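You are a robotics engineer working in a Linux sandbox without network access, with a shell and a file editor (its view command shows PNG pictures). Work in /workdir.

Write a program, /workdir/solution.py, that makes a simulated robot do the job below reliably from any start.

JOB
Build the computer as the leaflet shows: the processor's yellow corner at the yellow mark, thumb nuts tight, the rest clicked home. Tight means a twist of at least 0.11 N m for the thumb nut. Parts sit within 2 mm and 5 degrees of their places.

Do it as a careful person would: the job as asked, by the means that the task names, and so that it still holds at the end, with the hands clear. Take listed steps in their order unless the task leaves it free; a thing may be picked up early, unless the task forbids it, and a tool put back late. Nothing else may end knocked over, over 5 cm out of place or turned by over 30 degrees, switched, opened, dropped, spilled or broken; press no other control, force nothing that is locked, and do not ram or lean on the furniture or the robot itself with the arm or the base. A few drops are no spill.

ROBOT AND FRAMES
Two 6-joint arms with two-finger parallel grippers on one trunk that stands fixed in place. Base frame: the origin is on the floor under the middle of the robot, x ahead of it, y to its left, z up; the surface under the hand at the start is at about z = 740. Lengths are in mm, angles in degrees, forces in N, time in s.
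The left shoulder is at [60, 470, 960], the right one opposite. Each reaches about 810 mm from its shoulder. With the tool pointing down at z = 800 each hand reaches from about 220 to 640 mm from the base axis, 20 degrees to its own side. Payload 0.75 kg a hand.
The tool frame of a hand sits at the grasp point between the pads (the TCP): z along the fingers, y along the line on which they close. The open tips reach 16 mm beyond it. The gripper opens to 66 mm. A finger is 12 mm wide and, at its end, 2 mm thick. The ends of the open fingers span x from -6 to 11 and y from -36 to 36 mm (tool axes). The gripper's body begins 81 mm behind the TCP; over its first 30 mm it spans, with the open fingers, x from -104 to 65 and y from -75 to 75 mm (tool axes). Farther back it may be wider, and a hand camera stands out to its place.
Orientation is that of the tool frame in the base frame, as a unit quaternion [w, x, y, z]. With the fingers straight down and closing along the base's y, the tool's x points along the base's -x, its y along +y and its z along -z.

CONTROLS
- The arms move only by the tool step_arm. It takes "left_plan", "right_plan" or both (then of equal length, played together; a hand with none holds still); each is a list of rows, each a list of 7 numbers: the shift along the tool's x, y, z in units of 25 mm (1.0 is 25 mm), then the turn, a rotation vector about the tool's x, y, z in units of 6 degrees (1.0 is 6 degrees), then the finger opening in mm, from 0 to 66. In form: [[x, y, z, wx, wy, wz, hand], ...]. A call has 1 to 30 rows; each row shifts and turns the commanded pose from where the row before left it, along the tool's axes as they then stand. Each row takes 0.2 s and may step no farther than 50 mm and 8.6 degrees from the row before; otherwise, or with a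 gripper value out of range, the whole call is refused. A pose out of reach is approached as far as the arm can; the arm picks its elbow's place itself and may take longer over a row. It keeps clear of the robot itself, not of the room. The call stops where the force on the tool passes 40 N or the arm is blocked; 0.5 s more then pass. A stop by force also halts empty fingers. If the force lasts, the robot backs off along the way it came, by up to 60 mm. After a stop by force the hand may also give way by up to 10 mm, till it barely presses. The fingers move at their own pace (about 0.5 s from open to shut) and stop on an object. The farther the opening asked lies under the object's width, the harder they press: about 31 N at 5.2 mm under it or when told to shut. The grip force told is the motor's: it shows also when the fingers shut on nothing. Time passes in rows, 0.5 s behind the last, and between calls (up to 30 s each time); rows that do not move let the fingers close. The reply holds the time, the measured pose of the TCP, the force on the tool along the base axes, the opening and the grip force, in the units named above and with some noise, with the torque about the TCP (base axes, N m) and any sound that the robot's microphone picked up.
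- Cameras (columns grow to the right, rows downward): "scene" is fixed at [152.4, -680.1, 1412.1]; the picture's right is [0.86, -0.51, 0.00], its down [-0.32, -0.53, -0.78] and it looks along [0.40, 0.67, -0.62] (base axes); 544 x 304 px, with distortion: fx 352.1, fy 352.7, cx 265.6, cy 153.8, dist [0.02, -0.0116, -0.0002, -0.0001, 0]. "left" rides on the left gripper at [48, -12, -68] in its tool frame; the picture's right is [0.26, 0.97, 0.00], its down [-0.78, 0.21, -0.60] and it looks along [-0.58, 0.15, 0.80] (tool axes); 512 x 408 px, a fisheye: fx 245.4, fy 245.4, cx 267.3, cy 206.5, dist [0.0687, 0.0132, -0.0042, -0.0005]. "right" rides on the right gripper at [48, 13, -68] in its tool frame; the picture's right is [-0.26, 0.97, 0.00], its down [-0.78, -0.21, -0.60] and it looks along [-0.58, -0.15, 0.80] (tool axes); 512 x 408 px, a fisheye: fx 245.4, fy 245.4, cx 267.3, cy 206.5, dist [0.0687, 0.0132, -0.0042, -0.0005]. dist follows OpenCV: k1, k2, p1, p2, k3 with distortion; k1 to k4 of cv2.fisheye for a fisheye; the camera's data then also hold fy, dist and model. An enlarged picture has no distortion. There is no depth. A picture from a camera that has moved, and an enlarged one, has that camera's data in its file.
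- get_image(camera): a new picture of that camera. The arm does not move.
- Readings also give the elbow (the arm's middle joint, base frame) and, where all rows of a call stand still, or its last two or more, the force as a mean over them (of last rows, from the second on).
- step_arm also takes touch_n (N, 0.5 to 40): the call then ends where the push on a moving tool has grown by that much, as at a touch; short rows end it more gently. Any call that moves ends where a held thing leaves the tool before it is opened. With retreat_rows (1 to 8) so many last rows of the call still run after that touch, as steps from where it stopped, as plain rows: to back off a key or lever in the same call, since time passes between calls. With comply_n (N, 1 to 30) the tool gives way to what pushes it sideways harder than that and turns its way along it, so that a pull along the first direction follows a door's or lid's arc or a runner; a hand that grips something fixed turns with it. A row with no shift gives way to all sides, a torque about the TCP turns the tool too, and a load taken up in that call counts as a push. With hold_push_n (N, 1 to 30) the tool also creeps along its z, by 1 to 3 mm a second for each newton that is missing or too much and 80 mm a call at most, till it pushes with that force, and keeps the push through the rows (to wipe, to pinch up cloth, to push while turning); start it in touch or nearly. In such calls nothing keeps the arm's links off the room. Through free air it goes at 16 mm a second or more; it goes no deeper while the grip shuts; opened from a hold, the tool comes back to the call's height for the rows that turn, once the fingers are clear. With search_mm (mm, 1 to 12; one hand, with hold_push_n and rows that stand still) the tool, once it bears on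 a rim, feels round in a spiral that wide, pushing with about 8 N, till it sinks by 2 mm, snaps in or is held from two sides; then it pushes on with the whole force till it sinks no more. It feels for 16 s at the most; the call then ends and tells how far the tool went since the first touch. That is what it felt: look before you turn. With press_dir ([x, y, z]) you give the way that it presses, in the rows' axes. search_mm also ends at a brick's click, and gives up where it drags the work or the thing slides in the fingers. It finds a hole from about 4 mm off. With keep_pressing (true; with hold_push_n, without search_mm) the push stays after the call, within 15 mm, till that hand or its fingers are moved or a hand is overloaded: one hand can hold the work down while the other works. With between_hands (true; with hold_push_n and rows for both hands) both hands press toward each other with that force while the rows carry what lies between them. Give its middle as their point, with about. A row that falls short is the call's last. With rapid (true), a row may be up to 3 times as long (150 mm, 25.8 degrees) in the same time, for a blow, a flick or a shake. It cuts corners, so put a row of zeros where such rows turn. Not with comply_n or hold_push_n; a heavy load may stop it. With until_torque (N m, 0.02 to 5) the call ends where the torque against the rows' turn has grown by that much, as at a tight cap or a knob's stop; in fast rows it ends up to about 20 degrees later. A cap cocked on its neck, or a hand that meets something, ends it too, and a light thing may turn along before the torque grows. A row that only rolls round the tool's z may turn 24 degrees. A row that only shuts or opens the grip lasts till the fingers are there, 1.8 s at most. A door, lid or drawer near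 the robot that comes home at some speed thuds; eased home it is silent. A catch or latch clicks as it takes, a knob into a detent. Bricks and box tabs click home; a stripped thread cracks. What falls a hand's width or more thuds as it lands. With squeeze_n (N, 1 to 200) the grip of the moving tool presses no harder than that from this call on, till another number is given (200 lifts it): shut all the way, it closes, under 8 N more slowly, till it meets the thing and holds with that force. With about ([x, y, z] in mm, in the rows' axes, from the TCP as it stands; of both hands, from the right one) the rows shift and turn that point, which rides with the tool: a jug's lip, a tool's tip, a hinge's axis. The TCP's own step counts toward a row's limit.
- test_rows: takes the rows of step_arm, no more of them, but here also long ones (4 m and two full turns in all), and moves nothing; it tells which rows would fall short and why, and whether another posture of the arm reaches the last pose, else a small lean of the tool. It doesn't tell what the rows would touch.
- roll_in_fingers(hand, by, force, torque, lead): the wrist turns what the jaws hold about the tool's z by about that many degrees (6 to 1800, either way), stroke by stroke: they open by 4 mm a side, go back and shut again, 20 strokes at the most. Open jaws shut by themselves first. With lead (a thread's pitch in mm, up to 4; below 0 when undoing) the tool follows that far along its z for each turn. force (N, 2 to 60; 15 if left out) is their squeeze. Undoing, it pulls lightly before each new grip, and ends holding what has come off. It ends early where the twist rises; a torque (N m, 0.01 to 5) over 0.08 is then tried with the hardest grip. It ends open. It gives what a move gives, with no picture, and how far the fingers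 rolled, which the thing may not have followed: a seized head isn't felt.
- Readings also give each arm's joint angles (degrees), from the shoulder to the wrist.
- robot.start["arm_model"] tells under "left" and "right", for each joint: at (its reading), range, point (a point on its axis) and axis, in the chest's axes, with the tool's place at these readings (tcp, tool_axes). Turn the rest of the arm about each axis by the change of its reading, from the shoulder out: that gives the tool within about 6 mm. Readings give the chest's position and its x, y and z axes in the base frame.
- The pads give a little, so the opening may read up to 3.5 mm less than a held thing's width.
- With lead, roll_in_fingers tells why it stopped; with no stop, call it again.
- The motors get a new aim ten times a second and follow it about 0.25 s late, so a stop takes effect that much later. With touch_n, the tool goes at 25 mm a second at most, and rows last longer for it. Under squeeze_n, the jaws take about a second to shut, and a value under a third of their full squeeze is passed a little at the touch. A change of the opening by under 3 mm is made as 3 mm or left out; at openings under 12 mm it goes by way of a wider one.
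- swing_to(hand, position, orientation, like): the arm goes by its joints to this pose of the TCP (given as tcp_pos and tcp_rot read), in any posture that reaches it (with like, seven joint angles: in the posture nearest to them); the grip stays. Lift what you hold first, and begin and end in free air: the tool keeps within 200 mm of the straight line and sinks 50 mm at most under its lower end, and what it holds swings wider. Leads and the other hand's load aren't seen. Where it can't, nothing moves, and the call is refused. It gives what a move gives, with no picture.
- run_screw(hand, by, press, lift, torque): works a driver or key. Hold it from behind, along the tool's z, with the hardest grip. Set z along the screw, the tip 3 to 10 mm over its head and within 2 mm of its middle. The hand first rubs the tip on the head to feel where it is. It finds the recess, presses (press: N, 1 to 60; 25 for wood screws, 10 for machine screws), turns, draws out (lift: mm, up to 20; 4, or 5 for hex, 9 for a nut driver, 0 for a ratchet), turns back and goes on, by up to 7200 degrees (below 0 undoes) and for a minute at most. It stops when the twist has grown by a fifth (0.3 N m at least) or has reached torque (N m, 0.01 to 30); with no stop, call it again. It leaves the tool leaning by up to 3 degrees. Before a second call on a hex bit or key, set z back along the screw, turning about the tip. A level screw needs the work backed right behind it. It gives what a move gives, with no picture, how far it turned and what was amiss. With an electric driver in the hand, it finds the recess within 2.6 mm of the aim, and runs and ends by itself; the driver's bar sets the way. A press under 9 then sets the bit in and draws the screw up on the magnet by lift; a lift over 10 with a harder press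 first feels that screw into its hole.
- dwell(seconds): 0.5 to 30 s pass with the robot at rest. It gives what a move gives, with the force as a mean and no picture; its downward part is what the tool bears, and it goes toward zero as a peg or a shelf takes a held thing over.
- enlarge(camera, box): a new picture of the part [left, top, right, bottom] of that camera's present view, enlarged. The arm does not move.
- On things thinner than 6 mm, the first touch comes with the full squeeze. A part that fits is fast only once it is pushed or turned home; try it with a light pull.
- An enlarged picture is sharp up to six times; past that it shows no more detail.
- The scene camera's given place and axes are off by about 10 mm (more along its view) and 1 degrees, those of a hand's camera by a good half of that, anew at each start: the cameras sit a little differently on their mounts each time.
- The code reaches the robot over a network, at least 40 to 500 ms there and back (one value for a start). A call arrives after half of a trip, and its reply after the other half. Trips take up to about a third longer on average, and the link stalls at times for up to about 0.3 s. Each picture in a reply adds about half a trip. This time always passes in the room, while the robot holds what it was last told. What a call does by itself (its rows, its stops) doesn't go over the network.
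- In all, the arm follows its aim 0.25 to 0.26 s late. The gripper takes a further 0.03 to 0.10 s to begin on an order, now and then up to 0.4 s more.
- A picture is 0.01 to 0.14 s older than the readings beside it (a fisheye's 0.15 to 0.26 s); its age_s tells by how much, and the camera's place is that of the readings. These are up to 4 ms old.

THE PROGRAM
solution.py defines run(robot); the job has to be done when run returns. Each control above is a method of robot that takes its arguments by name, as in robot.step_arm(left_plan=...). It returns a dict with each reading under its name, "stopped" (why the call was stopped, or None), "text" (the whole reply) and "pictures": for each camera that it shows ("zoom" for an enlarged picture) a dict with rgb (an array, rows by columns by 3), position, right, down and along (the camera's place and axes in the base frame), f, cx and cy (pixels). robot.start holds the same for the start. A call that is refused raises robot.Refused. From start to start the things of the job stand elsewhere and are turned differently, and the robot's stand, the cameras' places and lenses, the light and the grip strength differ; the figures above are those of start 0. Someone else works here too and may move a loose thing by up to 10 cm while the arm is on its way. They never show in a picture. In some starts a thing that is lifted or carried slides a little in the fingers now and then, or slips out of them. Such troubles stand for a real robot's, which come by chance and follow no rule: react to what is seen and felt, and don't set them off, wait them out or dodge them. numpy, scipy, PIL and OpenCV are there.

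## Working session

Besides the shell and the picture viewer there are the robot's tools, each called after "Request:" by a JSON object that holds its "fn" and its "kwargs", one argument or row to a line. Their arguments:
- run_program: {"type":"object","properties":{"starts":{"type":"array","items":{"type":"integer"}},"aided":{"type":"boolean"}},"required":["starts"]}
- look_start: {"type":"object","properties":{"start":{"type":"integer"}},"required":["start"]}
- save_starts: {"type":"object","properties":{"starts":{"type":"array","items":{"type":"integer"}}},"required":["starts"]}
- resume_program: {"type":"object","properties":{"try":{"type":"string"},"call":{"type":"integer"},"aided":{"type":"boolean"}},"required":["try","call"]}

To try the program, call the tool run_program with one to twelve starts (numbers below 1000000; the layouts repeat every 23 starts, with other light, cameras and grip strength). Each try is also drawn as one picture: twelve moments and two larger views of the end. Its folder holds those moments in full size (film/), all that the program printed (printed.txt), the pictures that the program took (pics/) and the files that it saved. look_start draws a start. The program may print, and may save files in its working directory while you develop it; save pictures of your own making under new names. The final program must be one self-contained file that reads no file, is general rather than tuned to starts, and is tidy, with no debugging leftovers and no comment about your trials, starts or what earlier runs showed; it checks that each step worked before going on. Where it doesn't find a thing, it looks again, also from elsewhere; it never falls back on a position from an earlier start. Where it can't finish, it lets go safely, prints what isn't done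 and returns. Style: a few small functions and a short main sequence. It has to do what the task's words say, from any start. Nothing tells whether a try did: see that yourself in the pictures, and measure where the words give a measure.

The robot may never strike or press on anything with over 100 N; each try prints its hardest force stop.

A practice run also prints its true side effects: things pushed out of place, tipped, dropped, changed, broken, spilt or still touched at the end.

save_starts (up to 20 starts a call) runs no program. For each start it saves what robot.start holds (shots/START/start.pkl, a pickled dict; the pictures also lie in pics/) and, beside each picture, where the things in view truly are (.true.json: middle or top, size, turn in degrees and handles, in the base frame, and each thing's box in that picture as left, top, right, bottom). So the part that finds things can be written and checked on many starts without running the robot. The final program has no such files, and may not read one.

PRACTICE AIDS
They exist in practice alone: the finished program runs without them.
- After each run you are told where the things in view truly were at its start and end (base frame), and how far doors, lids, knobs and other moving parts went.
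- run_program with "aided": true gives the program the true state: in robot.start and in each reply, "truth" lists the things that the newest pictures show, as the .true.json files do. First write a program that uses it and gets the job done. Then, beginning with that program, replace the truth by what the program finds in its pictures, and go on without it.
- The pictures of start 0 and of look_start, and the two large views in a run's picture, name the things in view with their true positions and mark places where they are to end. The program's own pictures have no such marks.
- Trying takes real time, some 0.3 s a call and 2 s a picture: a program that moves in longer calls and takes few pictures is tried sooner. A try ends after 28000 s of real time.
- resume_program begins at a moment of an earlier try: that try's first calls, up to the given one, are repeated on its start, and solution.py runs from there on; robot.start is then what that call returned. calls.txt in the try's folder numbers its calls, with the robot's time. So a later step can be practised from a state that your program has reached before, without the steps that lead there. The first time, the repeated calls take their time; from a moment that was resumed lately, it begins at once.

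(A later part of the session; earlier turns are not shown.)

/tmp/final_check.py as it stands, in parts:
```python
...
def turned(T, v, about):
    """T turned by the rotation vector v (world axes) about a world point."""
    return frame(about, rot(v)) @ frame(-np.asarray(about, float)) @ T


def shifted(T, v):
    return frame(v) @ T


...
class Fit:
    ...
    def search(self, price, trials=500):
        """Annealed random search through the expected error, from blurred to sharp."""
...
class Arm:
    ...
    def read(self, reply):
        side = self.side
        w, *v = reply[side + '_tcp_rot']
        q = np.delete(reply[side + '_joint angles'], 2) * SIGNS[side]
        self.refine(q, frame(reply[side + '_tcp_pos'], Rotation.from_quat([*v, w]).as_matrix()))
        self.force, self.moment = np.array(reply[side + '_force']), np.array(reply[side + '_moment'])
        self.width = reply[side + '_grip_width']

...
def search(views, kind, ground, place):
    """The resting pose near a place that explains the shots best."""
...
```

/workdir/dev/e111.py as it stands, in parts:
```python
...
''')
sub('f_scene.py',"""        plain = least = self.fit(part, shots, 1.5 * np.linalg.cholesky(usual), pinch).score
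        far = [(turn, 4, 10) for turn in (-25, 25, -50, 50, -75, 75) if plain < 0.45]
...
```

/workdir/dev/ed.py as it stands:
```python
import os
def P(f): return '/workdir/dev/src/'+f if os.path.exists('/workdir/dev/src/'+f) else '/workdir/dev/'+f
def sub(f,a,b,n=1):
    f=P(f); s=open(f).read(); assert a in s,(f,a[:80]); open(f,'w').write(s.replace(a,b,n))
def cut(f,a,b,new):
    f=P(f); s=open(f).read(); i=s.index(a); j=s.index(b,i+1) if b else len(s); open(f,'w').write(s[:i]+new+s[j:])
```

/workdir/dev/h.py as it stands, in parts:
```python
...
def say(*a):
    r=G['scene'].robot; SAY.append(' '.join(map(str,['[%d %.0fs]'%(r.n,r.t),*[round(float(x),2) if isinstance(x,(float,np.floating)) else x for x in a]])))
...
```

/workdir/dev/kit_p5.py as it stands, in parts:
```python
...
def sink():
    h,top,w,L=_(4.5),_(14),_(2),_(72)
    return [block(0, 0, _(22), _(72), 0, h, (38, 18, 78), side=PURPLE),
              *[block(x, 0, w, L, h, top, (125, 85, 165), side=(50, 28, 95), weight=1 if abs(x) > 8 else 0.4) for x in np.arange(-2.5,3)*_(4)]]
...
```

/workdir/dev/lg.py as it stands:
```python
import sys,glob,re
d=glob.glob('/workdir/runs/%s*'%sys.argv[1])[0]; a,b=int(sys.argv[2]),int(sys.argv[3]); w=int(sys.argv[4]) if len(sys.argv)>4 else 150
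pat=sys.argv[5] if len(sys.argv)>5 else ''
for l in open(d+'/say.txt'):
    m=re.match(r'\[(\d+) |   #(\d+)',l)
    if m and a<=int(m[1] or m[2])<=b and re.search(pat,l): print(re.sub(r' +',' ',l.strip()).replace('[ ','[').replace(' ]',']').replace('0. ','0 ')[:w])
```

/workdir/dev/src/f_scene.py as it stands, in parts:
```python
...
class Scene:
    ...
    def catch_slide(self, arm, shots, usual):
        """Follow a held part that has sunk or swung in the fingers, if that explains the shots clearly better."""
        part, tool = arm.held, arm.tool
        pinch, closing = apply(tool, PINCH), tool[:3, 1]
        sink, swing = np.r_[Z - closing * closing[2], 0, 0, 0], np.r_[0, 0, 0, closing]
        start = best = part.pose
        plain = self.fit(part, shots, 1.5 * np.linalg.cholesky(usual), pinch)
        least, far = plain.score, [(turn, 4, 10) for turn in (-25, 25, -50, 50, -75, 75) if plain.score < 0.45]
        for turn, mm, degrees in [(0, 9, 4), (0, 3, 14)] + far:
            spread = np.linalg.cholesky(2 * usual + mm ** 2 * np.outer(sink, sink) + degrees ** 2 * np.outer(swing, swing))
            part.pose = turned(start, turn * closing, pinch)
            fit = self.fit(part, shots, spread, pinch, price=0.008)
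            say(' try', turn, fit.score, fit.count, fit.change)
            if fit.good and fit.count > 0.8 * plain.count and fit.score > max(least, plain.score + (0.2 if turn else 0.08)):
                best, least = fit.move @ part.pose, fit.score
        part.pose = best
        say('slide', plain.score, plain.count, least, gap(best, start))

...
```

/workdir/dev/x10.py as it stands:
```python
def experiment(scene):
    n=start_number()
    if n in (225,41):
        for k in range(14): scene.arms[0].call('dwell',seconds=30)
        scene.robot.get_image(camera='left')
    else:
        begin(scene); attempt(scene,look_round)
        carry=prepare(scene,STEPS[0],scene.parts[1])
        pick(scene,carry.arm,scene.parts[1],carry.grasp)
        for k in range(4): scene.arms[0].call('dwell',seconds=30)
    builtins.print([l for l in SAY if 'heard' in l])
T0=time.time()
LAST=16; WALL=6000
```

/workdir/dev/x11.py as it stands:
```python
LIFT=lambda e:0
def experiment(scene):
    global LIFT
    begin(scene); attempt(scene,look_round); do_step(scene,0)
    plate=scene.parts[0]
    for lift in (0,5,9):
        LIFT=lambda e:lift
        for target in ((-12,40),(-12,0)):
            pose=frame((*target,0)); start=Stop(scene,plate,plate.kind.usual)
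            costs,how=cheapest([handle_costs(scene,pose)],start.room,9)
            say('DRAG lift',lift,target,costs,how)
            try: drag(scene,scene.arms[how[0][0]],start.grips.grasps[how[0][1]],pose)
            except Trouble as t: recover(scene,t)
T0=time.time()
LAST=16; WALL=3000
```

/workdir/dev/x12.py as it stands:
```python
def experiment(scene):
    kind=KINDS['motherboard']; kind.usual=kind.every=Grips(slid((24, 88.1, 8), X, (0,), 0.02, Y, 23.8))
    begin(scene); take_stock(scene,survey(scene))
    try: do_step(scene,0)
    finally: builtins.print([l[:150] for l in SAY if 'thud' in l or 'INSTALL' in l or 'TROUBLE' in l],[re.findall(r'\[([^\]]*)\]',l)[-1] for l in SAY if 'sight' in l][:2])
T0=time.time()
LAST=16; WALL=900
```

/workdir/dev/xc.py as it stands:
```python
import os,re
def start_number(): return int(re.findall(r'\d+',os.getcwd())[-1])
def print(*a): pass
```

```bash
cd /workdir/dev; python - <<'EOF'
from ed import *
sub('f_scene.py',"""        least, far = plain.score, [(turn, 4, 10) for turn in (-25, 25, -50, 50, -75, 75) if plain.score < 0.45]
        for turn, mm, degrees in [(0, 9, 4), (0, 3, 14)] + far:
""","""        least, guesses = plain.score, [(0, 0, 9, 4), (0, 0, 3, 14)]
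        guesses += [(sunk, 0, 4, 4) for sunk in (13, -10) if plain.score < 0.62]
        guesses += [(0, turn, 4, 10) for turn in (-25, 25, -50, 50, -75, 75) if plain.score < 0.45]
        for sunk, turn, mm, degrees in guesses:
""")
sub('f_scene.py',"part.pose = turned(start, turn * closing, pinch)","part.pose = shifted(turned(start, turn * closing, pinch), -sunk * sink[:3])")
sub('f_scene.py',"say(' try', turn,","say(' try', sunk, turn,")
EOF
for a in "421 944" "428 901" "430 488" "431 723"; do set -- $a; echo == $1; python lg.py 055_start$1 $(($2-110)) $(($2+1)) 170 'strokes|start|s\] \[|slip|#' | tail -26; done
```

```text
== 421
[893 1828s] start [0.26 -1.23 -0.23]
[894 1832s] [-1.75 0.15 -1.74] [0.16 0.05 0.01] [-3. -3.7 1.2] 16.4
[895 1837s] start [-0.67 0.94 -0.27]
[896 1842s] [-0.63 -0.08 -1.79] [0.03 0.1 0.08] [-5.8 -4.9 3.] 16.4
[897 1846s] start [-0.07 -0.21 -0.17]
[898 1851s] [-1.26 0.1 -1.75] [0.08 0.09 0.04] [-3.1 -4. 2.6] 16.6
[899 1855s] start [0.26 -0.74 0.76]
[900 1860s] [-1.45 0.12 -0.62] [0.17 0.03 0.04] [-5.5 -5.2 2.6] 16.4
[901 1865s] start [-0.07 -0.48 -0.54]
[902 1869s] [-1.59 0.31 -1.71] [0.11 0.07 0.05] [-3.4 -4.5 1.6] 16.4
[903 1874s] start [-0.16 -0.19 -0.16]
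[904 1878s] [-1.31 0.22 -1.79] [0.16 0.05 0.04] [-2.3 -3.2 1.3] 16.2
[905 1883s] start [-0.86 -0.25 -0.46]
[906 1888s] [-1.89 0.11 -1.56] [0.02 0.1 0.04] [-4.7 -5. 1.4] 16.2
[907 1892s] start [-1.28 0.2 -1.74]
[908 1897s] [-2.11 0.31 -3.14] [-0.07 0.06 0.03] [-4.5 -5.8 1.9] 16.4
[909 1901s] start [-1.91 -0.93 -3.03]
[916 1911s] [-4.48 0.35 -8.35] [0.15 -0.04 0.04] [-3.4 -3.7 1.8] 16.2
[917 1916s] start [-2.19 -2.07 -5.92]
[924 1926s] [-2.5 0.56 -3.98] [-0.01 0.05 0.05] [-8.1 -8.6 3.6] 16.4
[925 1931s] start [-1.47 -2.27 -4.69]
[929 1938s] [-2.07 0.57 -2.46] [0.15 0.08 0.04] [-2.6 -4.5 0.6] 16.2
[930 1943s] start [-2.89 -1.02 -4.77]
[936 1952s] [-1.3 0.74 -1.01] [-0.03 0.11 0.05] [-7.8 -7.5 1.8] 16.6
[937 1957s] start [-2.75 -1.51 -5.72]
[944 1967s] [-2.32 -6.57 -14.09] [-0.04 -0.02 0.04] [-1.7 -3. 4.4] 0.0
== 428
[844 2124s] strokes left 168 15.0 4.7
[855 2156s] start [1.09 -0.04 1.94]
[862 2170s] [-0.03 0.14 2.95] [0.06 -0.15 0.04] [-5.8 3.5 0.7] 16.5
[863 2176s] start [-0.47 0.74 3.18]
[865 2184s] [-0.04 0.08 -0.33] [0 0.02 0.05] [-6. 2.7 0.9] 16.2
[866 2191s] start [-0.74 0.68 1.52]
[867 2197s] [-0.06 -0.04 1.63] [-0.02 -0.17 0.03] [-5.5 2.2 1.3] 16.2
[868 2204s] start [-0.77 -0.42 1.18]
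[869 2210s] [0.24 0.87 1.27] [-0.07 -0.1 0.04] [-4.5 1.2 1.7] 16.5
[870 2216s] start [-0.57 0.37 0.01]
[871 2223s] [-0.07 0.66 0.3] [0.01 -0.12 0.04] [-5.8 2.3 0.7] 16.2
[872 2229s] start [-1.89 0.38 -0.47]
[873 2235s] [0.09 1.19 -0.34] [-0.01 -0.2 0.06] [-5.4 2.2 -1.3] 16.3
[874 2242s] start [-2.55 0.43 -3.23]
[877 2250s] [-0.17 0.04 1.17] [0.05 -0.11 0.08] [-4.8 2.1 0.] 16.5
[878 2257s] start [-1.81 1.41 -2.29]
[885 2270s] [-0.65 -0.26 -1.35] [-0.03 -0.06 0.04] [-9.3 5.4 1.6] 16.2
[886 2277s] start [-2.24 1.92 -2.32]
[893 2291s] [-1.1 1.79 -8.56] [0.05 0.11 0.06] [-11.5 7.2 7.3] 16.2
[894 2297s] start [-2.21 1.96 -3.31]
[901 2311s] [-1.44 10.28 -13.24] [0.06 -0.04 0.04] [-4.9 1.9 6.9] 0.0
== 430
[438 1044s] strokes left 112 35.0 4.7
[447 1068s] start [1.31 -0.82 1.97]
[454 1081s] [2.21 -1.25 3.65] [0.23 -0.05 0.03] [-10.2 6.3 3.2] 16.2
[455 1086s] start [0.01 1.05 1.79]
[457 1094s] [3.61 0.61 0.81] [0.18 -0.11 0.02] [-11.5 7. 3.3] 16.4
[458 1099s] start [-0.09 0.81 0.89]
[459 1105s] [4.39 1.6 1.79] [0.06 -0.21 0.06] [-11. 5.2 2.7] 16.2
[460 1110s] start [-0.42 0.59 0.25]
[461 1116s] [5.48 3.72 1.04] [0.14 -0.08 0.06] [-12. 4.9 3.5] 16.1
[462 1122s] start [-0.42 1.04 -0.91]
[463 1128s] [5.9 4.26 0.1] [0.08 -0.1 0.09] [-14.4 6.3 5.4] 16.0
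[464 1133s] start [-0.72 0.72 -0.74]
[465 1139s] [5.31 5.35 0.35] [0.06 0 0.06] [-11.1 4.5 2.4] 16.0
[466 1145s] start [-1.95 0.53 -0.79]
[467 1151s] [6.06 5.74 0.44] [0.15 -0.07 0.04] [-11. 4.1 3.3] 16.1
[468 1156s] start [-2.52 -0.13 -3.03]
[472 1166s] [5.25 6.19 0.68] [0.11 -0.11 0.07] [-11.4 4.9 2.5] 16.1
[473 1171s] start [-1.36 3.08 -2.5]
[480 1184s] [5.08 4.75 1.2] [0.13 0.02 0.04] [-10.9 4.4 1.4] 16.0
[481 1190s] start [-1.4 0.98 -3.5]
[488 1203s] [-7.04 0.46 -6.15] [0 -0.04 0.01] [-0.2 0.3 1.5] 0.0
== 431
[628 1511s] start [-0.12 2.87 3.14]
[633 1521s] [4.63 -3.52 1.35] [0.12 0.14 0.04] [-6.5 -4.5 2.3] 16.6
[634 1525s] start [0.93 2.28 2.81]
[641 1538s] [5.45 -2.24 4.24] [0.04 0.08 0.04] [-2.1 -2.5 0.5] 16.6
[642 1542s] start [-0.24 4.21 3.87]
[644 1547s] [3.79 -3. -0.78] [0.1 0.04 0.03] [-7.1 -5.9 3.3] 16.4
[645 1551s] start [-0.48 2.93 1.59]
[652 1563s] [5.72 -2.51 3.45] [0.16 0.08 0.05] [-5.3 -2.6 1.9] 16.4
[653 1568s] start [0.12 5.04 3.7]
[660 1580s] [6.22 -2.52 4.31] [0.09 -0.02 0.03] [-2.6 -1.8 0.1] 16.6
[661 1584s] start [0.8 4.68 3.12]
[668 1597s] [6.34 -2.84 3.01] [0.13 0.11 0.01] [-2.7 -2.6 1.3] 16.6
[669 1601s] start [1.21 2.46 2.91]
[675 1612s] [3.95 -3.9 -0.46] [0.14 -0.03 0.05] [-2.1 -2.2 0.6] 16.4
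[676 1616s] start [1.43 2.72 2.65]
[683 1628s] [8.31 -4.48 4.61] [0.2 -0.01 0.06] [-2.2 -1.2 0.] 16.4
[684 1632s] start [2.68 2.24 3.1]
[691 1645s] [8.64 -4.71 4.79] [0.18 0.02 0.06] [-2.7 -1.5 0.3] 16.4
[692 1649s] start [2.97 2.07 3.33]
[699 1661s] [8.76 -5.12 4.76] [0.16 0.07 0.04] [-1.8 -1.7 -0.2] 16.4
[700 1665s] start [2.71 2.7 3.89]
[707 1677s] [8.33 -5.69 2.37] [0.03 0.12 0.05] [-2.1 -0.9 0.1] 16.4
[708 1681s] start [3.72 1.85 4.1]
[715 1694s] [9.49 -6.08 3.85] [0.09 0.09 0.14] [-8. -5.1 3.] 16.4
[716 1698s] start [4.04 1.15 3.24]
[723 1710s] [9.62 -6.04 4.15] [0.07 0.14 0.2] [-4. -1.9 -0.3] 16.4
```

```bash
cd /workdir/runs; python - <<'EOF'
import glob,re,collections
c=collections.Counter(); picks=collections.Counter()
for f in sorted(glob.glob('0[345]*_*/say.txt')):
    lines=open(f).read().splitlines(); last=None
    for i,l in enumerate(lines):
        m=re.search(r'INSTALL (\D+?) (left|right)',l)
        if m: picks[m.group(1)]+=1
        m=re.search(r'\[(\d+) (\d+)s\] gripped',l)
        if m: last=(int(m.group(1)),int(m.group(2)))
        m=re.search(r'\[(\d+) (\d+)s\] TROUBLE2? the (.*) slipped out',l)
        if m:
            c[m.group(3)]+=1
            prev=[x for x in lines[max(0,i-4):i] if x.startswith('#')]
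            end=[x for x in lines if 'STEP' in x and 'False' in x]
            print(f[:12],m.group(3),'calls after grip',int(m.group(1))-last[0] if last else None,'s',int(m.group(2))-last[1] if last else None,(prev[-1][:70] if prev else ''),'|',[re.search(r'STEP (\d+)',x).group(1) for x in end])
print(c); print(picks)
EOF
```

```text
041_start48/ motherboard calls after grip 7 s 12  | []
041_start76/ motherboard calls after grip 6 s 12  | ['1']
042_start163 motherboard calls after grip 1 s 2  | ['0']
042_start168 cooler calls after grip 1 s 2  | ['13']
042_start181 fan calls after grip 7 s 10  | ['1', '5', '8', '11']
042_start181 sound card calls after grip 5 s 6  | ['1', '5', '8', '11']
045_start223 drive calls after grip 2 s 4  | []
045_start228 heat sink calls after grip 1 s 3  | []
048_start48/ motherboard calls after grip 1 s 3  | []
049_start300 heat sink calls after grip 2 s 6  | ['6']
049_start302 heat sink calls after grip 1 s 3  | []
049_start309 motherboard calls after grip 1 s 2  | []
049_start316 motherboard calls after grip 4 s 14  | []
049_start319 sound card calls after grip 2 s 6  | []
049_start321 processor calls after grip 4 s 8  | ['9']
049_start321 thumb nut calls after grip 2 s 4  | ['9']
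052_start391 motherboard calls after grip 4 s 8  | []
052_start395 cooler calls after grip 2 s 4  | []
052_start406 motherboard calls after grip 2 s 3  | []
052_start406 processor calls after grip 2 s 3  | []
052_start407 motherboard calls after grip 4 s 8  | ['2']
052_start407 thumb nut calls after grip 4 s 8  | ['2']
052_start413 processor calls after grip 4 s 6  | ['12']
052_start413 memory stick calls after grip 1 s 2  | ['12']
052_start413 graphics card calls after grip 4 s 8  | ['12']
055_start417 heat sink calls after grip 1 s 2  | []
055_start419 cooler calls after grip 4 s 8  | []
055_start422 motherboard calls after grip 4 s 8  | ['15']
055_start422 heat sink calls after grip 1 s 2  | ['15']
055_start422 drive calls after grip 218 s 291  | ['15']
055_start430 motherboard calls after grip 1 s 3  | []
055_start431 memory stick calls after grip 1 s 2  | []
Counter({'motherboard': 11, 'heat sink': 5, 'cooler': 3, 'processor': 3, 'sound card': 2, 'drive': 2, 'thumb nut': 2, 'memory stick': 2, 'fan': 1, 'graphics card': 1})
Counter({'thumb nut': 270, 'drive': 156, 'memory stick': 121, 'motherboard': 119, 'power button': 88, 'graphics card': 83, 'cooler': 72, 'processor': 70, 'fan': 66, 'heat sink': 65, 'sound card': 64})
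```

```bash
cd /workdir/runs; python - <<'EOF'
import glob,re
for f in sorted(glob.glob('055*/say.txt')):
    seq=[]
    for l in open(f):
        if '] strokes' in l: seq=[]; head=l.split('strokes')[1].strip()
        m=re.match(r'\[\d+ \d+s\] \[(.*?)\] \[(.*?)\] \[(.*?)\] ([\d.]+)',l)
        if m: seq.append(m.group(2).split()[2])
        m=re.match(r'\[\d+ \d+s\] slip \[(.*?)\]',l)
        if m: seq.append('S'+m.group(1).split()[2])
        if '] screwed' in l: print(f[9:12],head,len(seq),' '.join(seq[-8:]),'|',l.split('screwed')[1].strip()[:100].replace('np.float64',''))
EOF
```

```text
415 right 182 0.0 4.7 14 0.02 0.05 0.04 0. 0.01 0.06 0.24 S0.01 | True -0.43 True ((0.14908827723216245), (-0.031550487522249426), (0.39
415 left 112 35.0 4.7 24 0.07 0.05 0.06 0.04 0.3 0.12 0.12 0.17 | True -0.9 True ((0.5385648086939), (-0.4173267272364889), (0.200134283
415 left 98 45.0 4.7 26 0.05 0.01 0.05 0.04 0.02 0.06 0.18 0.22 | True -0.56 True ((0.27773337960006655), (0.6208494760686705), (0.15695
415 left 140 35.0 4.7 18 0.03 0.09 0.03 0.04 0.03 0.1 0.21 0.22 | True -0.62 True ((0.5549761198254961), (-0.375409497504684), (0.437422
416 right 168 25.0 4.7 17 0.09 0.07 0.08 0.1 0.14 0.15 0.23 0.21 | True -1.38 True ((0.14049582597303006), (0.26096506732398694), (0.1987
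416 left 119 35.0 4.7 21 0.07 0.01 0.06 0.05 0.04 0.04 0.18 0.21 | True -0.53 True ((0.5201327193993918), (-0.17075523229515355), (0.1269
416 left 84 45.0 4.7 30 0.05 0.01 0.05 0.03 0.01 0.16 0.23 0.27 | True -0.43 True ((0.28636154089785426), (0.21455980006981434), (0.5034
416 left 140 25.0 4.7 18 0.06 0.04 0.04 0.05 0.04 0.11 0.25 0.26 | True -0.62 True ((0.06814546457154137), (-0.5221039745009364), (0.1531
417 right 182 0.0 4.7 14 0.08 0.04 0.02 0.07 0.04 0.04 0.23 0.26 | True -0.74 True ((0.03817300357341717), (0.25264045207430286), (0.1796
417 left 112 35.0 4.7 22 0.05 0.08 0.04 0.03 0.05 0.05 0.2 0.17 | True -0.43 True ((0.25603960367131096), (-0.5565027430009302), (0.3882
417 left 98 45.0 4.7 30 0.05 0.03 0.08 0.11 0.16 0.15 0.17 0.16 | True -1.37 True ((0.22498047511966734), (0.020444447169069235), (0.422
417 left 140 25.0 4.7 20 0.04 0.02 0.03 0.09 0.17 0.15 0.15 0.17 | True -1.21 True ((0.3176008474480608), (-0.26389280264054804), (0.4117
419 right 182 0.0 4.7 14 0.04 0.03 0.04 0.03 -0.03 0.06 0.21 0.22 | True -0.74 True ((0.09556777920576857), (-0.3914244192791827), (0.1369
419 left 126 35.0 4.7 20 0.07 0.05 0.07 0.03 0.09 0.11 0.2 0.19 | True -0.59 True ((0.26902545073504874), (-0.13972299179508596), (0.193
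419 right 91 45.0 4.7 31 0.06 0.05 0.1 0.16 0.12 0.19 0.15 0.18 | True -1.09 True ((0.3278431129474997), (0.2810333257509967), (0.083614
419 left 133 35.0 4.7 24 0.1 0.13 0.09 0.08 0.15 0.13 0.16 0.19 | True -2.02 True ((0.15501445651796483), (-0.16127334961433348), (0.127
421 right 182 0.0 4.7 16 0.07 0.04 0.04 0.04 0.11 0.1 S-0.02 S0.01 | True -0.9 True ((0.40780208497870174), (-0.2104827171126331), (0.31972
421 left 91 45.0 4.7 27 0.16 0.18 0.1 0.13 0.19 0.15 0.14 0.23 | True -0.34 True ((0.989626757432472), (-0.12680527613802894), (0.19371
421 right 84 45.0 1.64 10 0.13 0.11 0.19 0.16 0.21 0.16 0.15 0.23 | True -0.08 True ((0.34547428936808), (-0.06997923169335252), (0.907950
421 left 112 45.0 4.7 23 0.04 0.05 0.11 0.05 0.05 0.14 0.17 0.19 | True -0.67 True ((0.2732744581661683), (-0.09931767909342426), (0.1638
422 right 168 15.0 4.7 17 0.03 0.04 0.07 0.04 0.16 0.16 0.19 0.19 | True -1.38 True ((0.9532377343406608), (-1.0310613233785624), (0.66085
422 left 98 45.0 4.7 26 0. 0.04 0.05 0.01 0.05 0.06 0.21 0.25 | True -0.56 True ((0.7405914682237871), (-0.44223177758737364), (0.1057
422 left 84 45.0 4.7 32 0.02 0.01 0.01 0.03 0.21 0.16 0.15 0.2 | True -0.78 True ((0.5905137376009235), (0.38369151027860937), (0.30979
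422 left 140 35.0 1.54 15 0.08 0.05 0.14 0.15 0.14 0.15 0.15 0.19 | True -2.9 False ((0.0), (0.0), (0.0))
424 right 182 0.0 4.7 14 0.08 0.01 0.07 0.02 0.05 0.04 0.31 S0.03 | True -0.43 True ((0.26931881746947317), (-0.1574927813503173), (0.1290
424 left 105 35.0 4.7 34 0.07 0.09 0.12 0.08 0.1 0.13 0.2 0.15 | True -2.7 True ((0.155038044104298), (-0.2311621298299329), (0.0838235
424 left 98 45.0 4.7 26 0.07 0.06 0.04 0.08 0.07 0.08 0.17 0.19 | True -0.56 True ((0.30874182930709443), (0.6201082557159978), (0.64140
424 left 140 25.0 4.7 18 0.06 0.04 0.03 0.07 0.08 0.08 0.19 0.24 | True -0.62 False ((0.0), (0.0), (0.0))
428 right 182 0.0 4.7 16 0.05 0.04 0.06 0.1 0.1 0.19 0.14 0.16 | True -1.52 True ((0.09920567970083154), (-0.13657599398037945), (0.081
428 left 147 35.0 4.7 17 0.05 0.05 0.08 0.1 0.02 0.05 0.21 0.3 | True -0.59 True ((0.7206773627389736), (-0.39461611230318994), (0.3272
428 left 112 45.0 4.7 23 0.01 0.05 0.05 0. 0.07 0.12 0.2 0.17 | True -0.67 True ((0.5588042532115508), (0.15120036236108092), (0.45069
428 left 168 15.0 3.22 9 0.05 0.05 0.07 0.17 0.16 0.17 0.21 0.24 | True -0.0 False ((0.0), (0.0), (0.0))
430 right 182 0.0 4.7 16 0.05 0.05 0.03 0.04 0.19 0.1 0.16 S-0.01 | True -1.21 True ((0.12977969753348306), (-0.2749023618113071), (0.2803
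430 left 112 35.0 3.49 17 0.08 0.21 0.15 0.09 0.08 0.16 0.31 0.23 | True -0.48 True ((0.5801331613049285), (0.15383498622515646), (0.37358
430 right 91 45.0 4.7 27 0.03 0.03 0.04 0.05 -0.01 0.05 0.17 0.27 | True -0.34 True ((0.07251893610284282), (0.05158769253432638), (0.3099
430 left 133 35.0 4.7 19 0.01 0.04 0.03 0.08 0.08 0.11 0.25 0.2 | True -0.62 True ((0.047583819912884406), (-0.2051771821061834), (0.415
431 right 182 0.0 4.7 18 0.03 0.05 0.15 0.1 S-0.01 0.15 0.11 S-0.05 | True -1.68 True ((0.47951038603349433), (-0.056268043107866816), (0.22
431 right 63 45.0 1.33 16 0.14 0.01 0.12 0.13 0.16 0.11 0.19 0.19 | True -0.66 True ((1.343049343553286), (0.05689587933427731), (1.877671
431 right 161 25.0 4.7 20 0.05 0.05 0.16 0.16 0.16 0.14 0.21 0.18 | True -2.14 True ((0.3125561547581852), (0.12334717230384484), (0.46242
431 right 112 45.0 4.7 23 0.05 0. 0.05 0.04 0.08 0.16 0.27 0.22 | True -0.67 True ((0.17153150247095), (-0.05471601559802508), (0.435765
432 right 161 25.0 4.7 16 0.07 0.04 0.1 0.03 0.03 0.05 0.2 0.17 | True -0.78 True ((0.34063921773176353), (-0.09518358783754621), (0.032
432 left 98 35.0 4.7 28 -0.01 0.04 0.03 0.1 0.15 0.16 0.18 0.21 | True -0.96 True ((0.6896226556478329), (-0.47526596877558447), (0.1817
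432 left 98 45.0 4.7 27 0.04 0.1 0.07 0.04 0.06 0.21 0.16 0.23 | True -0.76 True ((0.37432055132411785), (0.08568410998885412), (0.4326
432 left 147 35.0 4.7 22 0.09 0.25 0.07 0.1 0.12 0.15 0.13 0.19 | True -2.14 True ((0.18484966061867286), (-0.0072416452547940935), (0.6
434 right 182 0.0 4.7 14 0.03 0.03 0.01 0.05 0.06 0.05 0.21 0.18 | True -0.74 True ((0.0764990708821628), (0.4671782568848464), (0.270645
434 left 105 35.0 4.7 35 0.09 0.15 0.12 0.14 0.11 0.14 0.15 0.19 | True -2.92 True ((0.48538428689907426), (-0.4641649519854738), (0.1100
434 left 91 45.0 4.7 27 0.07 0.04 0.02 0.02 -0.03 -0.01 0.17 0.19 | True -0.34 True ((0.3486104119409667), (0.3819137884535664), (0.701526
434 left 140 35.0 4.7 21 0.04 0.04 0.06 0.14 0.23 0.16 0.14 0.21 | True -1.51 True ((0.0026957056245610913), (-0.0609752752567303), (0.00
```

```bash
cd /workdir/dev; cat build.py; cat head.txt | head -120; ls /workdir/runs/055_start417 | head -40; grep -l "roll_in_fingers\|until_torque" x*.py e*.py | tr '\n' ' '
```

```text
# python build.py experiment.py [run-folder checkpoint]
import sys,glob,pickle,base64,zlib
src=''.join(open(f).read() for f in sorted(glob.glob('/workdir/dev/src/*.py')))
res=None
if len(sys.argv)>2:
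    d=glob.glob('/workdir/runs/%s*'%sys.argv[2])[0]; ck=pickle.load(open(d+'/ck.pkl','rb'))[sys.argv[3]]
    res=base64.b64encode(zlib.compress(pickle.dumps(ck))); print('resume',d.split('/')[-1],'call',ck[0])
open('/workdir/solution.py','w').write(src+open('/workdir/dev/h.py').read()+'RESUME=%r\n'%res+open('/workdir/dev/xc.py').read()+open(sys.argv[1]).read())
"""Build the computer as the leaflet shows.

The program keeps a model of the bench and of every part, and lays its edges onto the hand cameras' pictures.
That tells where the parts are, how they sit in the fingers, and how far the arms' readings are off.
One hand fits a part while the other one's camera watches; each step is checked, and tried again after any trouble.
"""
calls.txt
ck.pkl
film
film.png
log.pkl
pics
printed.txt
say.txt
solution.py
```

```bash
cd /workdir/dev; cat h.py xc.py; for f in x1.py x2.py x3.py x4.py x5.py x6.py x7.py x9.py x10.py x11.py x12.py x13.py; do echo "== $f: $(wc -l < $f) $(grep -c -i 'nut' $f)"; done; grep -l "roll_in_fingers\|until_torque" /workdir/runs/*/solution.py | head; ls /workdir; ls /workdir/runs | head -30
```

```text
# ======== development harness
import pickle, base64, traceback, time, zlib
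np.set_printoptions(precision=2,suppress=True,linewidth=200)
class Counted:
    def __init__(s, robot, n): s._r=robot; s.n=n; s.start=robot.start; s.Refused=robot.Refused; s.last=robot.start; s.t=0; s.truth={}
    def __getattr__(s,k):
        f=getattr(s._r,k)
        def g(**a):
            if k!='test_rows': s.n+=1
            if time.time()-T0>WALL: raise RuntimeError('wall limit')
            r=f(**a)
            if 'time_s' in r: s.last=r; s.t=r['time_s']
            extra=[l for l in r['text'].split('\n') if l.strip() and not l.startswith(('left_','right_','time_s','chest','left joints allow','right joints allow','stops so far'))]
            if extra and k not in ('get_image','enlarge'): SAY.append('   #%d %s: '%(s.n,k)+' | '.join(extra)[:260])
            if 'truth' in r: s.truth=r['truth']
            return r
        return g
def get_state(scene):
    ix={id(p):i for i,p in enumerate(scene.parts)}
    arms=[dict({k:v for k,v in vars(a).items() if k not in ('robot','held','grasp','sample')},sample=dict(a.sample,rgb=np.zeros(a.sample['rgb'].shape[:2]+(0,))),held=ix.get(id(a.held)),grasp=dict(vars(a.grasp)) if a.grasp else None) for a in scene.arms]
    parts=[{k:v for k,v in vars(p).items() if k not in ('shape','kind')} for p in scene.parts]
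    rest={k:v for k,v in vars(scene).items() if k not in ('robot','arms','parts','bench','leaflet')}
    return pickle.dumps((arms,parts,rest))
def set_state(blob,robot=None):
    arms,parts,rest=pickle.loads(blob)
    scene=Scene.__new__(Scene); scene.robot=robot; vars(scene).update(rest)
    scene.bench, scene.leaflet = Body(BENCH, frame()), Body(LEAFLET, frame())
    scene.parts=[Part(kind, home) for kind in KINDS.values() for home in kind.homes]
    for p,d in zip(scene.parts,parts): vars(p).update(d)
    scene.arms=[]
    for d in arms:
        a=Arm.__new__(Arm); a.meeting=False; a.mishaps=[]; vars(a).update(d); a.robot=robot
        a.held=None if d['held'] is None else scene.parts[d['held']]
        if d['grasp']: a.grasp=Grasp.__new__(Grasp); vars(a.grasp).update(d['grasp'])
        scene.arms.append(a)
    return scene
LOG=[]; CK={}; G={}
def snap(label,shots=()):
    sc=G['scene']
    LOG.append((sc.robot.n,label,[({k:v for k,v in vars(s).items() if k not in ('slopes','rgb','hands')},cv2.imencode('.jpg',s.rgb,[1,96])[1]) for s in shots],get_state(sc)))
SAY=[]
def say(*a):
    r=G['scene'].robot; SAY.append(' '.join(map(str,['[%d %.0fs]'%(r.n,r.t),*[round(float(x),2) if isinstance(x,(float,np.floating)) else x for x in a]])))
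def checkpoint(name):
    sc=G['scene']
    sc.arms[0].call('dwell',seconds=0.5)
    CK[name]=(sc.robot.n,get_state(sc)); say('checkpoint',name)
import builtins
def run(robot):
    try:
        if RESUME:
            n,blob=pickle.loads(zlib.decompress(base64.b64decode(RESUME)))
            r=Counted(robot,n); G['scene']=set_state(blob,r)
        else:
            r=Counted(robot,0); G['scene']=Scene(r)
        experiment(G['scene'])
    except Exception: SAY.append(traceback.format_exc(limit=-6)); builtins.print(traceback.format_exc(limit=-1)[-200:])
    finally:
        say('end'); open('say.txt','w').write('\n'.join(SAY)+'\n'); pickle.dump(LOG,open('log.pkl','wb')); pickle.dump(CK,open('ck.pkl','wb'))
import os,re
def start_number(): return int(re.findall(r'\d+',os.getcwd())[-1])
def print(*a): pass
== x1.py: 13 2
== x2.py: 15 0
== x3.py: 16 3
== x4.py: 3 0
== x5.py: 35 0
== x6.py: 13 0
== x7.py: 8 0
== x9.py: 13 0
== x10.py: 13 0
== x11.py: 15 0
== x12.py: 7 0
== x13.py: 27 6
/workdir/runs/022_start29/solution.py
/workdir/runs/024_start29/solution.py
dev
pics
runs
shots
solution.py
start0
tab.py
v
002_start1
004_start4
005_start6
006_start6
007_start29
008_start4
009_start29
010_start1
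010_start29
010_start3
011_start29
012_start29
013_start29
014_start29
015_start29
016_start29
017_start29
018_start29
019_start29
020_start29
021_start29
022_start29
023_start29
024_start29
025_start23
025_start27
025_start30
025_start31
025_start37
025_start40
```

```bash
cd /workdir/dev; cat x13.py x3.py; for r in 022 024; do echo == $r; grep -n "roll_in_fingers\|until_torque" /workdir/runs/${r}_start29/solution.py | cut -c1-200; tail -40 /workdir/runs/${r}_start29/say.txt 2>/dev/null | cut -c1-220; done; cat /workdir/shots/0/pics/000_left.true.json 2>/dev/null | head -30; ls /workdir/shots/0
```

```text
def experiment(scene):
    n=start_number(); left,right=scene.arms
    begin(scene); take_stock(scene,survey(scene))
    nut=min(scene.named('thumb nut'),key=lambda p:np.linalg.norm(p.middle-[-190,34,3]))
    study(scene,nut); builtins.print('nut',nut.middle,nut.pose[:3,2],'tip',nut.pose[:3,3])
    park(scene,left)
    travel(scene,right,viewpoint(right,nut.middle,75,45,0,330))
    def check(what):
        right.call('dwell',seconds=8)
        shots=scene.look(right,nut.middle,40); snap('nut',shots); before=nut.pose
        fit=trace(scene,nut,shots)
        builtins.print(what,'score %.2f'%fit.score,nut.middle,nut.pose[:3,2],[l for l in SAY if 'heard' in l])
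    check('at first')
    board=scene.parts[1]
    if n==225:
        tool=frame((-60,400,35),aimed(0,0)); left.opening=0; travel(scene,left,tool,shoo=False); check('above')
        left.lower(shifted(tool,-22*Z),PINCH,0); check('touched the mat %s'%left.force)
        left.move(tool,5); check('off')
    g=Carry(scene,Stop(scene,board,board.kind.usual),scene.goal(STEPS[0])).grasp
    left.opening=gape(g); travel(scene,left,shifted(board.pose@g.pose,45*Z),shoo=False)
    close_in(scene,left,board,g,Z,[3,3,.5,.7,.7,3]); left.settle(shifted(board.pose@g.pose,1.5*Z)); check('round the board')
    left.grip(0); check('gripped %s'%left.force)
    left.hold(board,g)
    for k in range(3):
        left.move(shifted(left.tool,(3,6,20)[k]*Z),1); check('lifted %s'%left.force)
T0=time.time()
LAST=16; WALL=900
def experiment(scene):
    nut=scene.parts[4]; seat=scene.end
    arm, sweep = plan_strokes(scene, nut, seat)
    for a in scene.arms: a.read(scene.robot.start)
    say(scene.robot.start['text'])
    say(arm.q,gap(arm.tool,shifted(sweep[0],RUN*Z)),arm.width,arm.force)
    for k in range(2):
        snap('s',[scene.picture(scene.arms[1],nut.middle,70)]); truth(scene,scene.arms[1],'nut',nut.middle)
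        if k==0:
            arm.opening=32
            arm.swing(arm.solve(shifted(sweep[0],RUN*Z))+arm.slack(arm.q).mean(0))
            arm.settle(shifted(sweep[0],RUN*Z),within=(1,1.5,2))
            path=[arm.solve(shifted(tool, RUN*Z - Z), arm.q) for tool in sweep + sweep[-1:]]
            say(np.array(path))
            arm.follow(path, False, opening=0)
            say(arm.q,gap(arm.tool,shifted(sweep[-1],RUN*Z)),arm.width,arm.force)
== 022
1306:        r=arm.call('roll_in_fingers',hand='right',by=360,force=15,torque=0.15,lead=1.0)
== 024
1313:        r=arm.call('roll_in_fingers',hand='right',by=180,force=15,torque=tq,lead=0.8)
{"time_s": 0.0, "things": [{"name": "green motherboard", "centre": [550.0, 270.0, 775.0], "size": [200.0, 200.0, 30.0], "yaw": -90.0, "tilt": 0, "foot_top_z": [760.0, 790.0], "box": [266, 179, 380, 290]}, {"name": "processor", "centre": [385.0, 190.0, 760.0], "size": [38.0, 38.0, 4.0], "yaw": -90.0, "tilt": 0, "foot_top_z": [758.0, 762.0], "box": [314, 120, 353, 156]}, {"name": "copper cooler", "centre": [385.0, 310.0, 766.0], "size": [120.0, 55.0, 37.0], "yaw": -90.0, "tilt": 0, "foot_top_z": [748.0, 785.0], "box": [369, 136, 446, 192]}, {"name": "thumb nut", "centre": [380.0, 115.0, 769.0], "size": [18.0, 18.0, 43.0], "yaw": -90.0, "tilt": 0, "foot_top_z": [748.0, 791.0], "box": [270, 113, 286, 136]}, {"name": "thumb nut", "centre": [405.0, 44.0, 756.0], "size": [18.0, 18.0, 43.0], "yaw": -73.0, "tilt": 84, "foot_top_z": [745.0, 767.0], "box": [197, 117, 234, 133]}, {"name": "thumb nut", "centre": [380.0, 11.0, 769.0], "size": [18.0, 18.0, 43.0], "yaw": -90.0, "tilt": 0, "foot_top_z": [748.0, 791.0], "box": [173, 94, 197, 117]}, {"name": "thumb nut", "centre": [309.0, -42.0, 751.0], "size": [18.0, 18.0, 43.0], "yaw": -121.0, "tilt": 97,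 "foot_top_z": [740.0, 763.0], "box": [131, 11, 177, 54]}, {"name": "cooler fan", "centre": [380.0, -110.0, 755.0], "size": [50.0, 50.0, 15.0], "yaw": -90.0, "tilt": 0, "foot_top_z": [748.0, 763.0], "box": [73, 57, 128, 117]}, {"name": "purple heat sink", "centre": [365.0, -205.0, 755.0], "size": [72.0, 22.0, 14.0], "yaw": -90.0, "tilt": 0, "foot_top_z": [748.0, 762.0], "box": [13, 46, 75, 96]}, {"name": "memory stick", "centre": [590.0, -215.0, 768.0], "size": [7.0, 133.0, 36.0], "yaw": -90.0, "tilt": 0, "foot_top_z": [750.0, 786.0], "box": [60, 226, 74, 243]}, {"name": "memory stick", "centre": [590.0, -260.0, 768.0], "size": [7.0, 133.0, 36.0], "yaw": -90.0, "tilt": 0, "foot_top_z": [750.0, 786.0]}, {"name": "graphics card", "centre": [480.0, -338.0, 787.0], "size": [163.0, 18.0, 75.0], "yaw": -90.0, "tilt": 0, "foot_top_z": [750.0, 825.0], "box": [-37, 113, 34, 158]}, {"name": "sound card", "centre": [444.0, -227.0, 756.0], "size": [108.0, 18.0, 61.0], "yaw": -173.0, "tilt": 90, "foot_top_z": [745.0, 766.0], "box": [9, 77, 67, 146]}, {"name": "teal drive", "centre": [610.0, -320.0, 798.0], "size": [7.0, 70.0, 100.0], "yaw": -90.0, "tilt": 0, "foot_top_z": [748.0, 848.0]}, {"name": "teal drive", "centre": [610.0, -380.0, 798.0], "size": [7.0, 70.0, 100.0], "yaw": -90.0, "tilt": 0, "foot_top_z": [748.0, 848.0]}, {"name": "green power button", "centre": [360.0, -310.0, 761.0], "size": [24.0, 24.0, 26.0], "yaw": -90.0, "tilt": 0, "foot_top_z": [748.0, 774.0], "box": [-23, 51, 7, 84]}]}pics
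start.pkl
```

```bash
cd /workdir/runs; for r in 022 023 024; do echo == $r; sed -n '/^def experiment/,$p' ${r}_start29/solution.py | cut -c1-200; tail -45 ${r}_start29/printed.txt | cut -c1-260; done
```

```text
== 022
def experiment(scene):
    arm=scene.arms[1]; part=arm.held
    end=B@frame((-90,-90,2))
    for k in range(6):
        r=arm.call('roll_in_fingers',hand='right',by=360,force=15,torque=0.15,lead=1.0)
        if k==0: print(r['text']); print([k for k in r])
        say(arm.tool[:3,3],arm.force,arm.moment,arm.width,arm.q)
        g=scene.robot.get_image(camera='left'); print([(t['name'],t['centre'],t['yaw'],t['tilt']) for t in g['truth'] if 'nut' in t['name'] and t['centre'][0]>430])
        if 'twist' in r['text'] or r['stopped']: break
   #132 roll_in_fingers: fingers rolled: 360.0 | strokes: 3
time_s: 217.4
left_tcp_pos: [501.3, 70.8, 910.1]
left_tcp_rot: [0.245, 0.7, 0.611, -0.277]
left_force: [-0.8, 0.1, -0.2]
left_mean force: [-0.25, 0.12, 0.17]
left_moment: [0.01, -0.04, 0.03]
left_grip_width: 65.6
left_grasp_force: 0.0
left_joint angles: [29.8, 41.4, 0.0, 66.1, 45.9, 62.1, -86.7]
left_elbow: [271.0, 349.0, 1146.0]
right_tcp_pos: [453.8, -71.4, 819.5]
right_tcp_rot: [-0.002, -0.172, 0.985, 0.034]
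right_force: [-0.5, -0.6, 1.0]
right_mean force: [0.36, 0.15, -0.14]
right_moment: [0.01, -0.02, 0.02]
right_grip_width: 26.7
right_grasp_force: 0.0
right_joint angles: [44.1, 49.7, 0.0, 57.8, 3.6, 70.6, 23.2]
right_elbow: [252.1, -284.0, 1108.8]
chest position: [-0.2, 0.1, 960.0]
chest axes: [[1.0, 0.0, 0.0], [0.0, 1.0, 0.0], [0.0, 0.0, 1.0]]
fingers rolled: 360.0
strokes: 3
['stopped', 'text', 'time_s', 'left_tcp_pos', 'left_tcp_rot', 'left_force', 'left_mean force', 'left_moment', 'left_grip_width', 'left_grasp_force', 'left_joint angles', 'left_elbow', 'right_tcp_pos', 'right_tcp_rot', 'right_force', 'right_mean force', 'right_
[132 217s] [-44.86 -49.45  69.11] [-0.5 -0.6  1. ] [ 0.01 -0.02  0.02] 26.7 [44.14 49.61 57.84  3.59 70.66 23.2 ]
[('thumb nut', [455.0, -70.0, 793.0], -83.0, 0)]
   #134 roll_in_fingers: fingers rolled: 360.0 | strokes: 4
[134 245s] [-45.44 -49.34  66.6 ] [ 1.6  1.4 -0.1] [-0.03  0.01  0.03] 27.5 [44.29 49.67 58.23  3.28 70.13 22.7 ]
[('thumb nut', [455.0, -70.0, 793.0], -83.0, 0)]
   #136 roll_in_fingers: fingers rolled: 360.0 | strokes: 4
[136 273s] [-45.95 -49.93  63.86] [-1.5 -0.8 -0.6] [-0.03 -0.01  0.  ] 26.7 [44.35 49.86 58.43  3.08 69.92 22.11]
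[('thumb nut', [455.0, -70.0, 792.0], -82.0, 0)]
   #138 roll_in_fingers: fingers rolled: 360.0 | strokes: 4
[138 300s] [-45.5  -49.45  59.23] [ 0.7  0.  -1.1] [0.   0.   0.04] 26.7 [44.49 49.87 59.35  2.67 68.33 21.3 ]
[('thumb nut', [455.0, -70.0, 791.0], -81.0, 0)]
   #140 roll_in_fingers: fingers rolled: 360.0 | strokes: 4
[140 328s] [-42.88 -47.74  56.78] [ 0.6  0.7 -0.2] [-0.03  0.04  0.05] 27.0 [44.52 49.96 59.71  2.33 66.81 20.1 ]
[('thumb nut', [455.0, -70.0, 790.0], -80.0, 0)]
   #142 roll_in_fingers: fingers rolled: 360.0 | strokes: 4
[142 358s] [-47.24 -51.43  48.77] [-1.9 -0.6  0.1] [0.05 0.   0.  ] 25.1 [44.5  49.97 61.3   2.56 66.   19.39]
[('thumb nut', [455.0, -70.0, 789.0], -78.0, 0)]
[143 358s] end
== 023
def experiment(scene):
    arm=scene.arms[1]; part=arm.held; arm.held=None
    arm.read(scene.robot.start); arm.opening=28
    arm.swing(arm.q+arm.slack(arm.q).mean(0))
    end=B@frame((-90,-90,2))
    R=arm.tool[:3,:3]; az=heading(-R[:,0]); 
    def pose(turn): 
        R=aimed(az+turn,0); return frame(end[:3,3]+37*Z-R@PINCH,R)
    for k in range(6):
        arm.opening=28
        arm.move(pose(45),10); arm.settle(pose(45),within=(1,1.5,2))
        arm.grip(0)
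        out=[]
        for t in range(39,-46,-6):
            arm.follow([arm.solve(pose(t),arm.q)]*3,free=False)
            out.append((t,round(heading(-arm.tool[:3,0])-az,1),arm.moment[2],round(arm.aim[5]-arm.q[5],2)))
            if abs(arm.moment[2])>0.6: break
        print(out)
        g=scene.robot.get_image(camera='left'); print([t for t in g['truth'] if 'nut' in t['name'] and t['centre'][0]>430])
        arm.grip(28)
[(39, np.float64(39.2), np.float64(0.07), np.float64(0.45)), (33, np.float64(33.0), np.float64(0.04), np.float64(0.29)), (27, np.float64(27.2), np.float64(0.05), np.float64(0.48)), (21, np.float64(21.0), np.float64(0.02), np.float64(0.27)), (15, np.float64(15.
[{'name': 'thumb nut', 'centre': [455.0, -70.0, 790.0], 'size': [18.0, 18.0, 43.0], 'yaw': -169.0, 'tilt': 0, 'foot_top_z': [769.0, 812.0]}]
[(39, np.float64(39.3), np.float64(0.06), np.float64(0.46)), (33, np.float64(33.5), np.float64(0.07), np.float64(0.74)), (27, np.float64(27.2), np.float64(0.05), np.float64(0.48)), (21, np.float64(21.1), np.float64(0.05), np.float64(0.26)), (15, np.float64(15.
[{'name': 'thumb nut', 'centre': [455.0, -70.0, 790.0], 'size': [18.0, 18.0, 43.0], 'yaw': 101.0, 'tilt': 0, 'foot_top_z': [768.0, 811.0]}]
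[(39, np.float64(39.1), np.float64(0.03), np.float64(0.33)), (33, np.float64(33.3), np.float64(0.04), np.float64(0.47)), (27, np.float64(27.2), np.float64(0.05), np.float64(0.46)), (21, np.float64(21.2), np.float64(0.0), np.float64(0.35)), (15, np.float64(15.2
[{'name': 'thumb nut', 'centre': [455.0, -70.0, 790.0], 'size': [18.0, 18.0, 43.0], 'yaw': 11.0, 'tilt': 0, 'foot_top_z': [768.0, 811.0]}]
[(39, np.float64(39.3), np.float64(0.05), np.float64(0.51)), (33, np.float64(33.5), np.float64(0.05), np.float64(0.72)), (27, np.float64(27.3), np.float64(0.04), np.float64(0.57)), (21, np.float64(21.2), np.float64(0.01), np.float64(0.44)), (15, np.float64(15.
[{'name': 'thumb nut', 'centre': [455.0, -70.0, 789.0], 'size': [18.0, 18.0, 43.0], 'yaw': -79.0, 'tilt': 0, 'foot_top_z': [768.0, 811.0]}]
[(39, np.float64(39.4), np.float64(0.09), np.float64(0.69)), (33, np.float64(33.6), np.float64(0.07), np.float64(0.97)), (27, np.float64(27.5), np.float64(0.05), np.float64(0.84)), (21, np.float64(21.5), np.float64(0.08), np.float64(0.7)), (15, np.float64(15.7
[{'name': 'thumb nut', 'centre': [455.0, -70.0, 789.0], 'size': [18.0, 18.0, 43.0], 'yaw': -131.0, 'tilt': 0, 'foot_top_z': [768.0, 811.0]}]
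[(39, np.float64(39.9), np.float64(0.12), np.float64(1.21)), (33, np.float64(33.8), np.float64(0.19), np.float64(1.12)), (27, np.float64(27.8), np.float64(0.24), np.float64(1.08)), (21, np.float64(21.4), np.float64(0.16), np.float64(0.73)), (15, np.float64(15.
[{'name': 'thumb nut', 'centre': [455.0, -70.0, 789.0], 'size': [18.0, 18.0, 43.0], 'yaw': -135.0, 'tilt': 0, 'foot_top_z': [768.0, 811.0]}]
[254 520s] end
== 024
def experiment(scene):
    arm=scene.arms[1]; part=arm.held; arm.held=None
    arm.read(scene.robot.start); arm.opening=28
    end=B@frame((-90,-90,2))
    az=20
    def pose(turn): 
        R=aimed(az+turn,0); return frame(end[:3,3]+35*Z-R@PINCH,R)
    for tq in (0.11,0.15,0.2,0.3,0.5):
        arm.swing(arm.q+arm.slack(arm.q).mean(0))
        arm.opening=28
        arm.move(pose(0),10); arm.settle(pose(0),within=(1,1.5,2))
        r=arm.call('roll_in_fingers',hand='right',by=180,force=15,torque=tq,lead=0.8)
        print(tq,r['stopped'],r['text'].split('1.0]]')[-1])
        g=scene.robot.get_image(camera='left'); print([t['yaw'] for t in g['truth'] if 'nut' in t['name'] and t['centre'][0]>430])
    sh=scene.look(scene.arms[0],end[:3,3]+30*Z,20); snap('nut',sh)
   #136 roll_in_fingers: fingers rolled: 64.0 | strokes: 2 | stopped: the twist at the wrist rose to the torque asked for
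0.11 the twist at the wrist rose to the torque asked for 
fingers rolled: 64.0
strokes: 2
stopped: the twist at the wrist rose to the torque asked for
[-109.0]
   #144 roll_in_fingers: fingers rolled: 139.0 | strokes: 4 | stopped: the twist at the wrist rose to the torque asked for
0.15 the twist at the wrist rose to the torque asked for 
fingers rolled: 139.0
strokes: 4
stopped: the twist at the wrist rose to the torque asked for
[-118.0]
   #148 roll_in_fingers: fingers rolled: 180.0 | strokes: 3
0.2 None 
fingers rolled: 180.0
strokes: 3
[-119.0]
   #153 roll_in_fingers: fingers rolled: 180.0 | strokes: 3
0.3 None 
fingers rolled: 180.0
strokes: 3
[-120.0]
   #158 roll_in_fingers: fingers rolled: 180.0 | strokes: 3
0.5 None 
fingers rolled: 180.0
strokes: 3
[-121.0]
[161 588s] end
```

```bash
cd /workdir/runs; sed 's/np.float64//g' 023_start29/printed.txt | tail -5 | cut -c1-900
```

```text
[(39, (39.4), (0.09), (0.69)), (33, (33.6), (0.07), (0.97)), (27, (27.5), (0.05), (0.84)), (21, (21.5), (0.08), (0.7)), (15, (15.7), (0.11), (0.97)), (9, (9.3), (0.09), (0.56)), (3, (3.3), (0.07), (0.61)), (-3, (-2.3), (0.14), (0.99)), (-9, (-8.4), (0.14), (0.85)), (-15, (-14.5), (0.21), (0.71)), (-21, (-20.6), (0.21), (0.6)), (-27, (-26.6), (0.19), (0.7)), (-33, (-32.6), (0.15), (0.68)), (-39, (-38.3), (0.13), (0.94)), (-45, (-44.8), (0.12), (0.52))]
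[{'name': 'thumb nut', 'centre': [455.0, -70.0, 789.0], 'size': [18.0, 18.0, 43.0], 'yaw': -131.0, 'tilt': 0, 'foot_top_z': [768.0, 811.0]}]
[(39, (39.9), (0.12), (1.21)), (33, (33.8), (0.19), (1.12)), (27, (27.8), (0.24), (1.08)), (21, (21.4), (0.16), (0.73)), (15, (15.6), (0.12), (0.91)), (9, (9.8), (0.11), (1.05)), (3, (3.7), (0.18), (1.01)), (-3, (-2.1), (0.2), (1.22)), (-9, (-8.2), (0.11), (1.17)), (-15, (-14.3), (0.13), (0.95)), (-21, (-20.6), (0.05), (0.61)), (-27, (-26.3), (0.22), (1.1)), (-33, (-32.3), (0.21), (1.06)), (-39, (-38.1), (0.13), (1.09)), (-45, (-44.4), (0.13), (0.87))]
[{'name': 'thumb nut', 'centre': [455.0, -70.0, 789.0], 'size': [18.0, 18.0, 43.0], 'yaw': -135.0, 'tilt': 0, 'foot_top_z': [768.0, 811.0]}]
[254 520s] end
```

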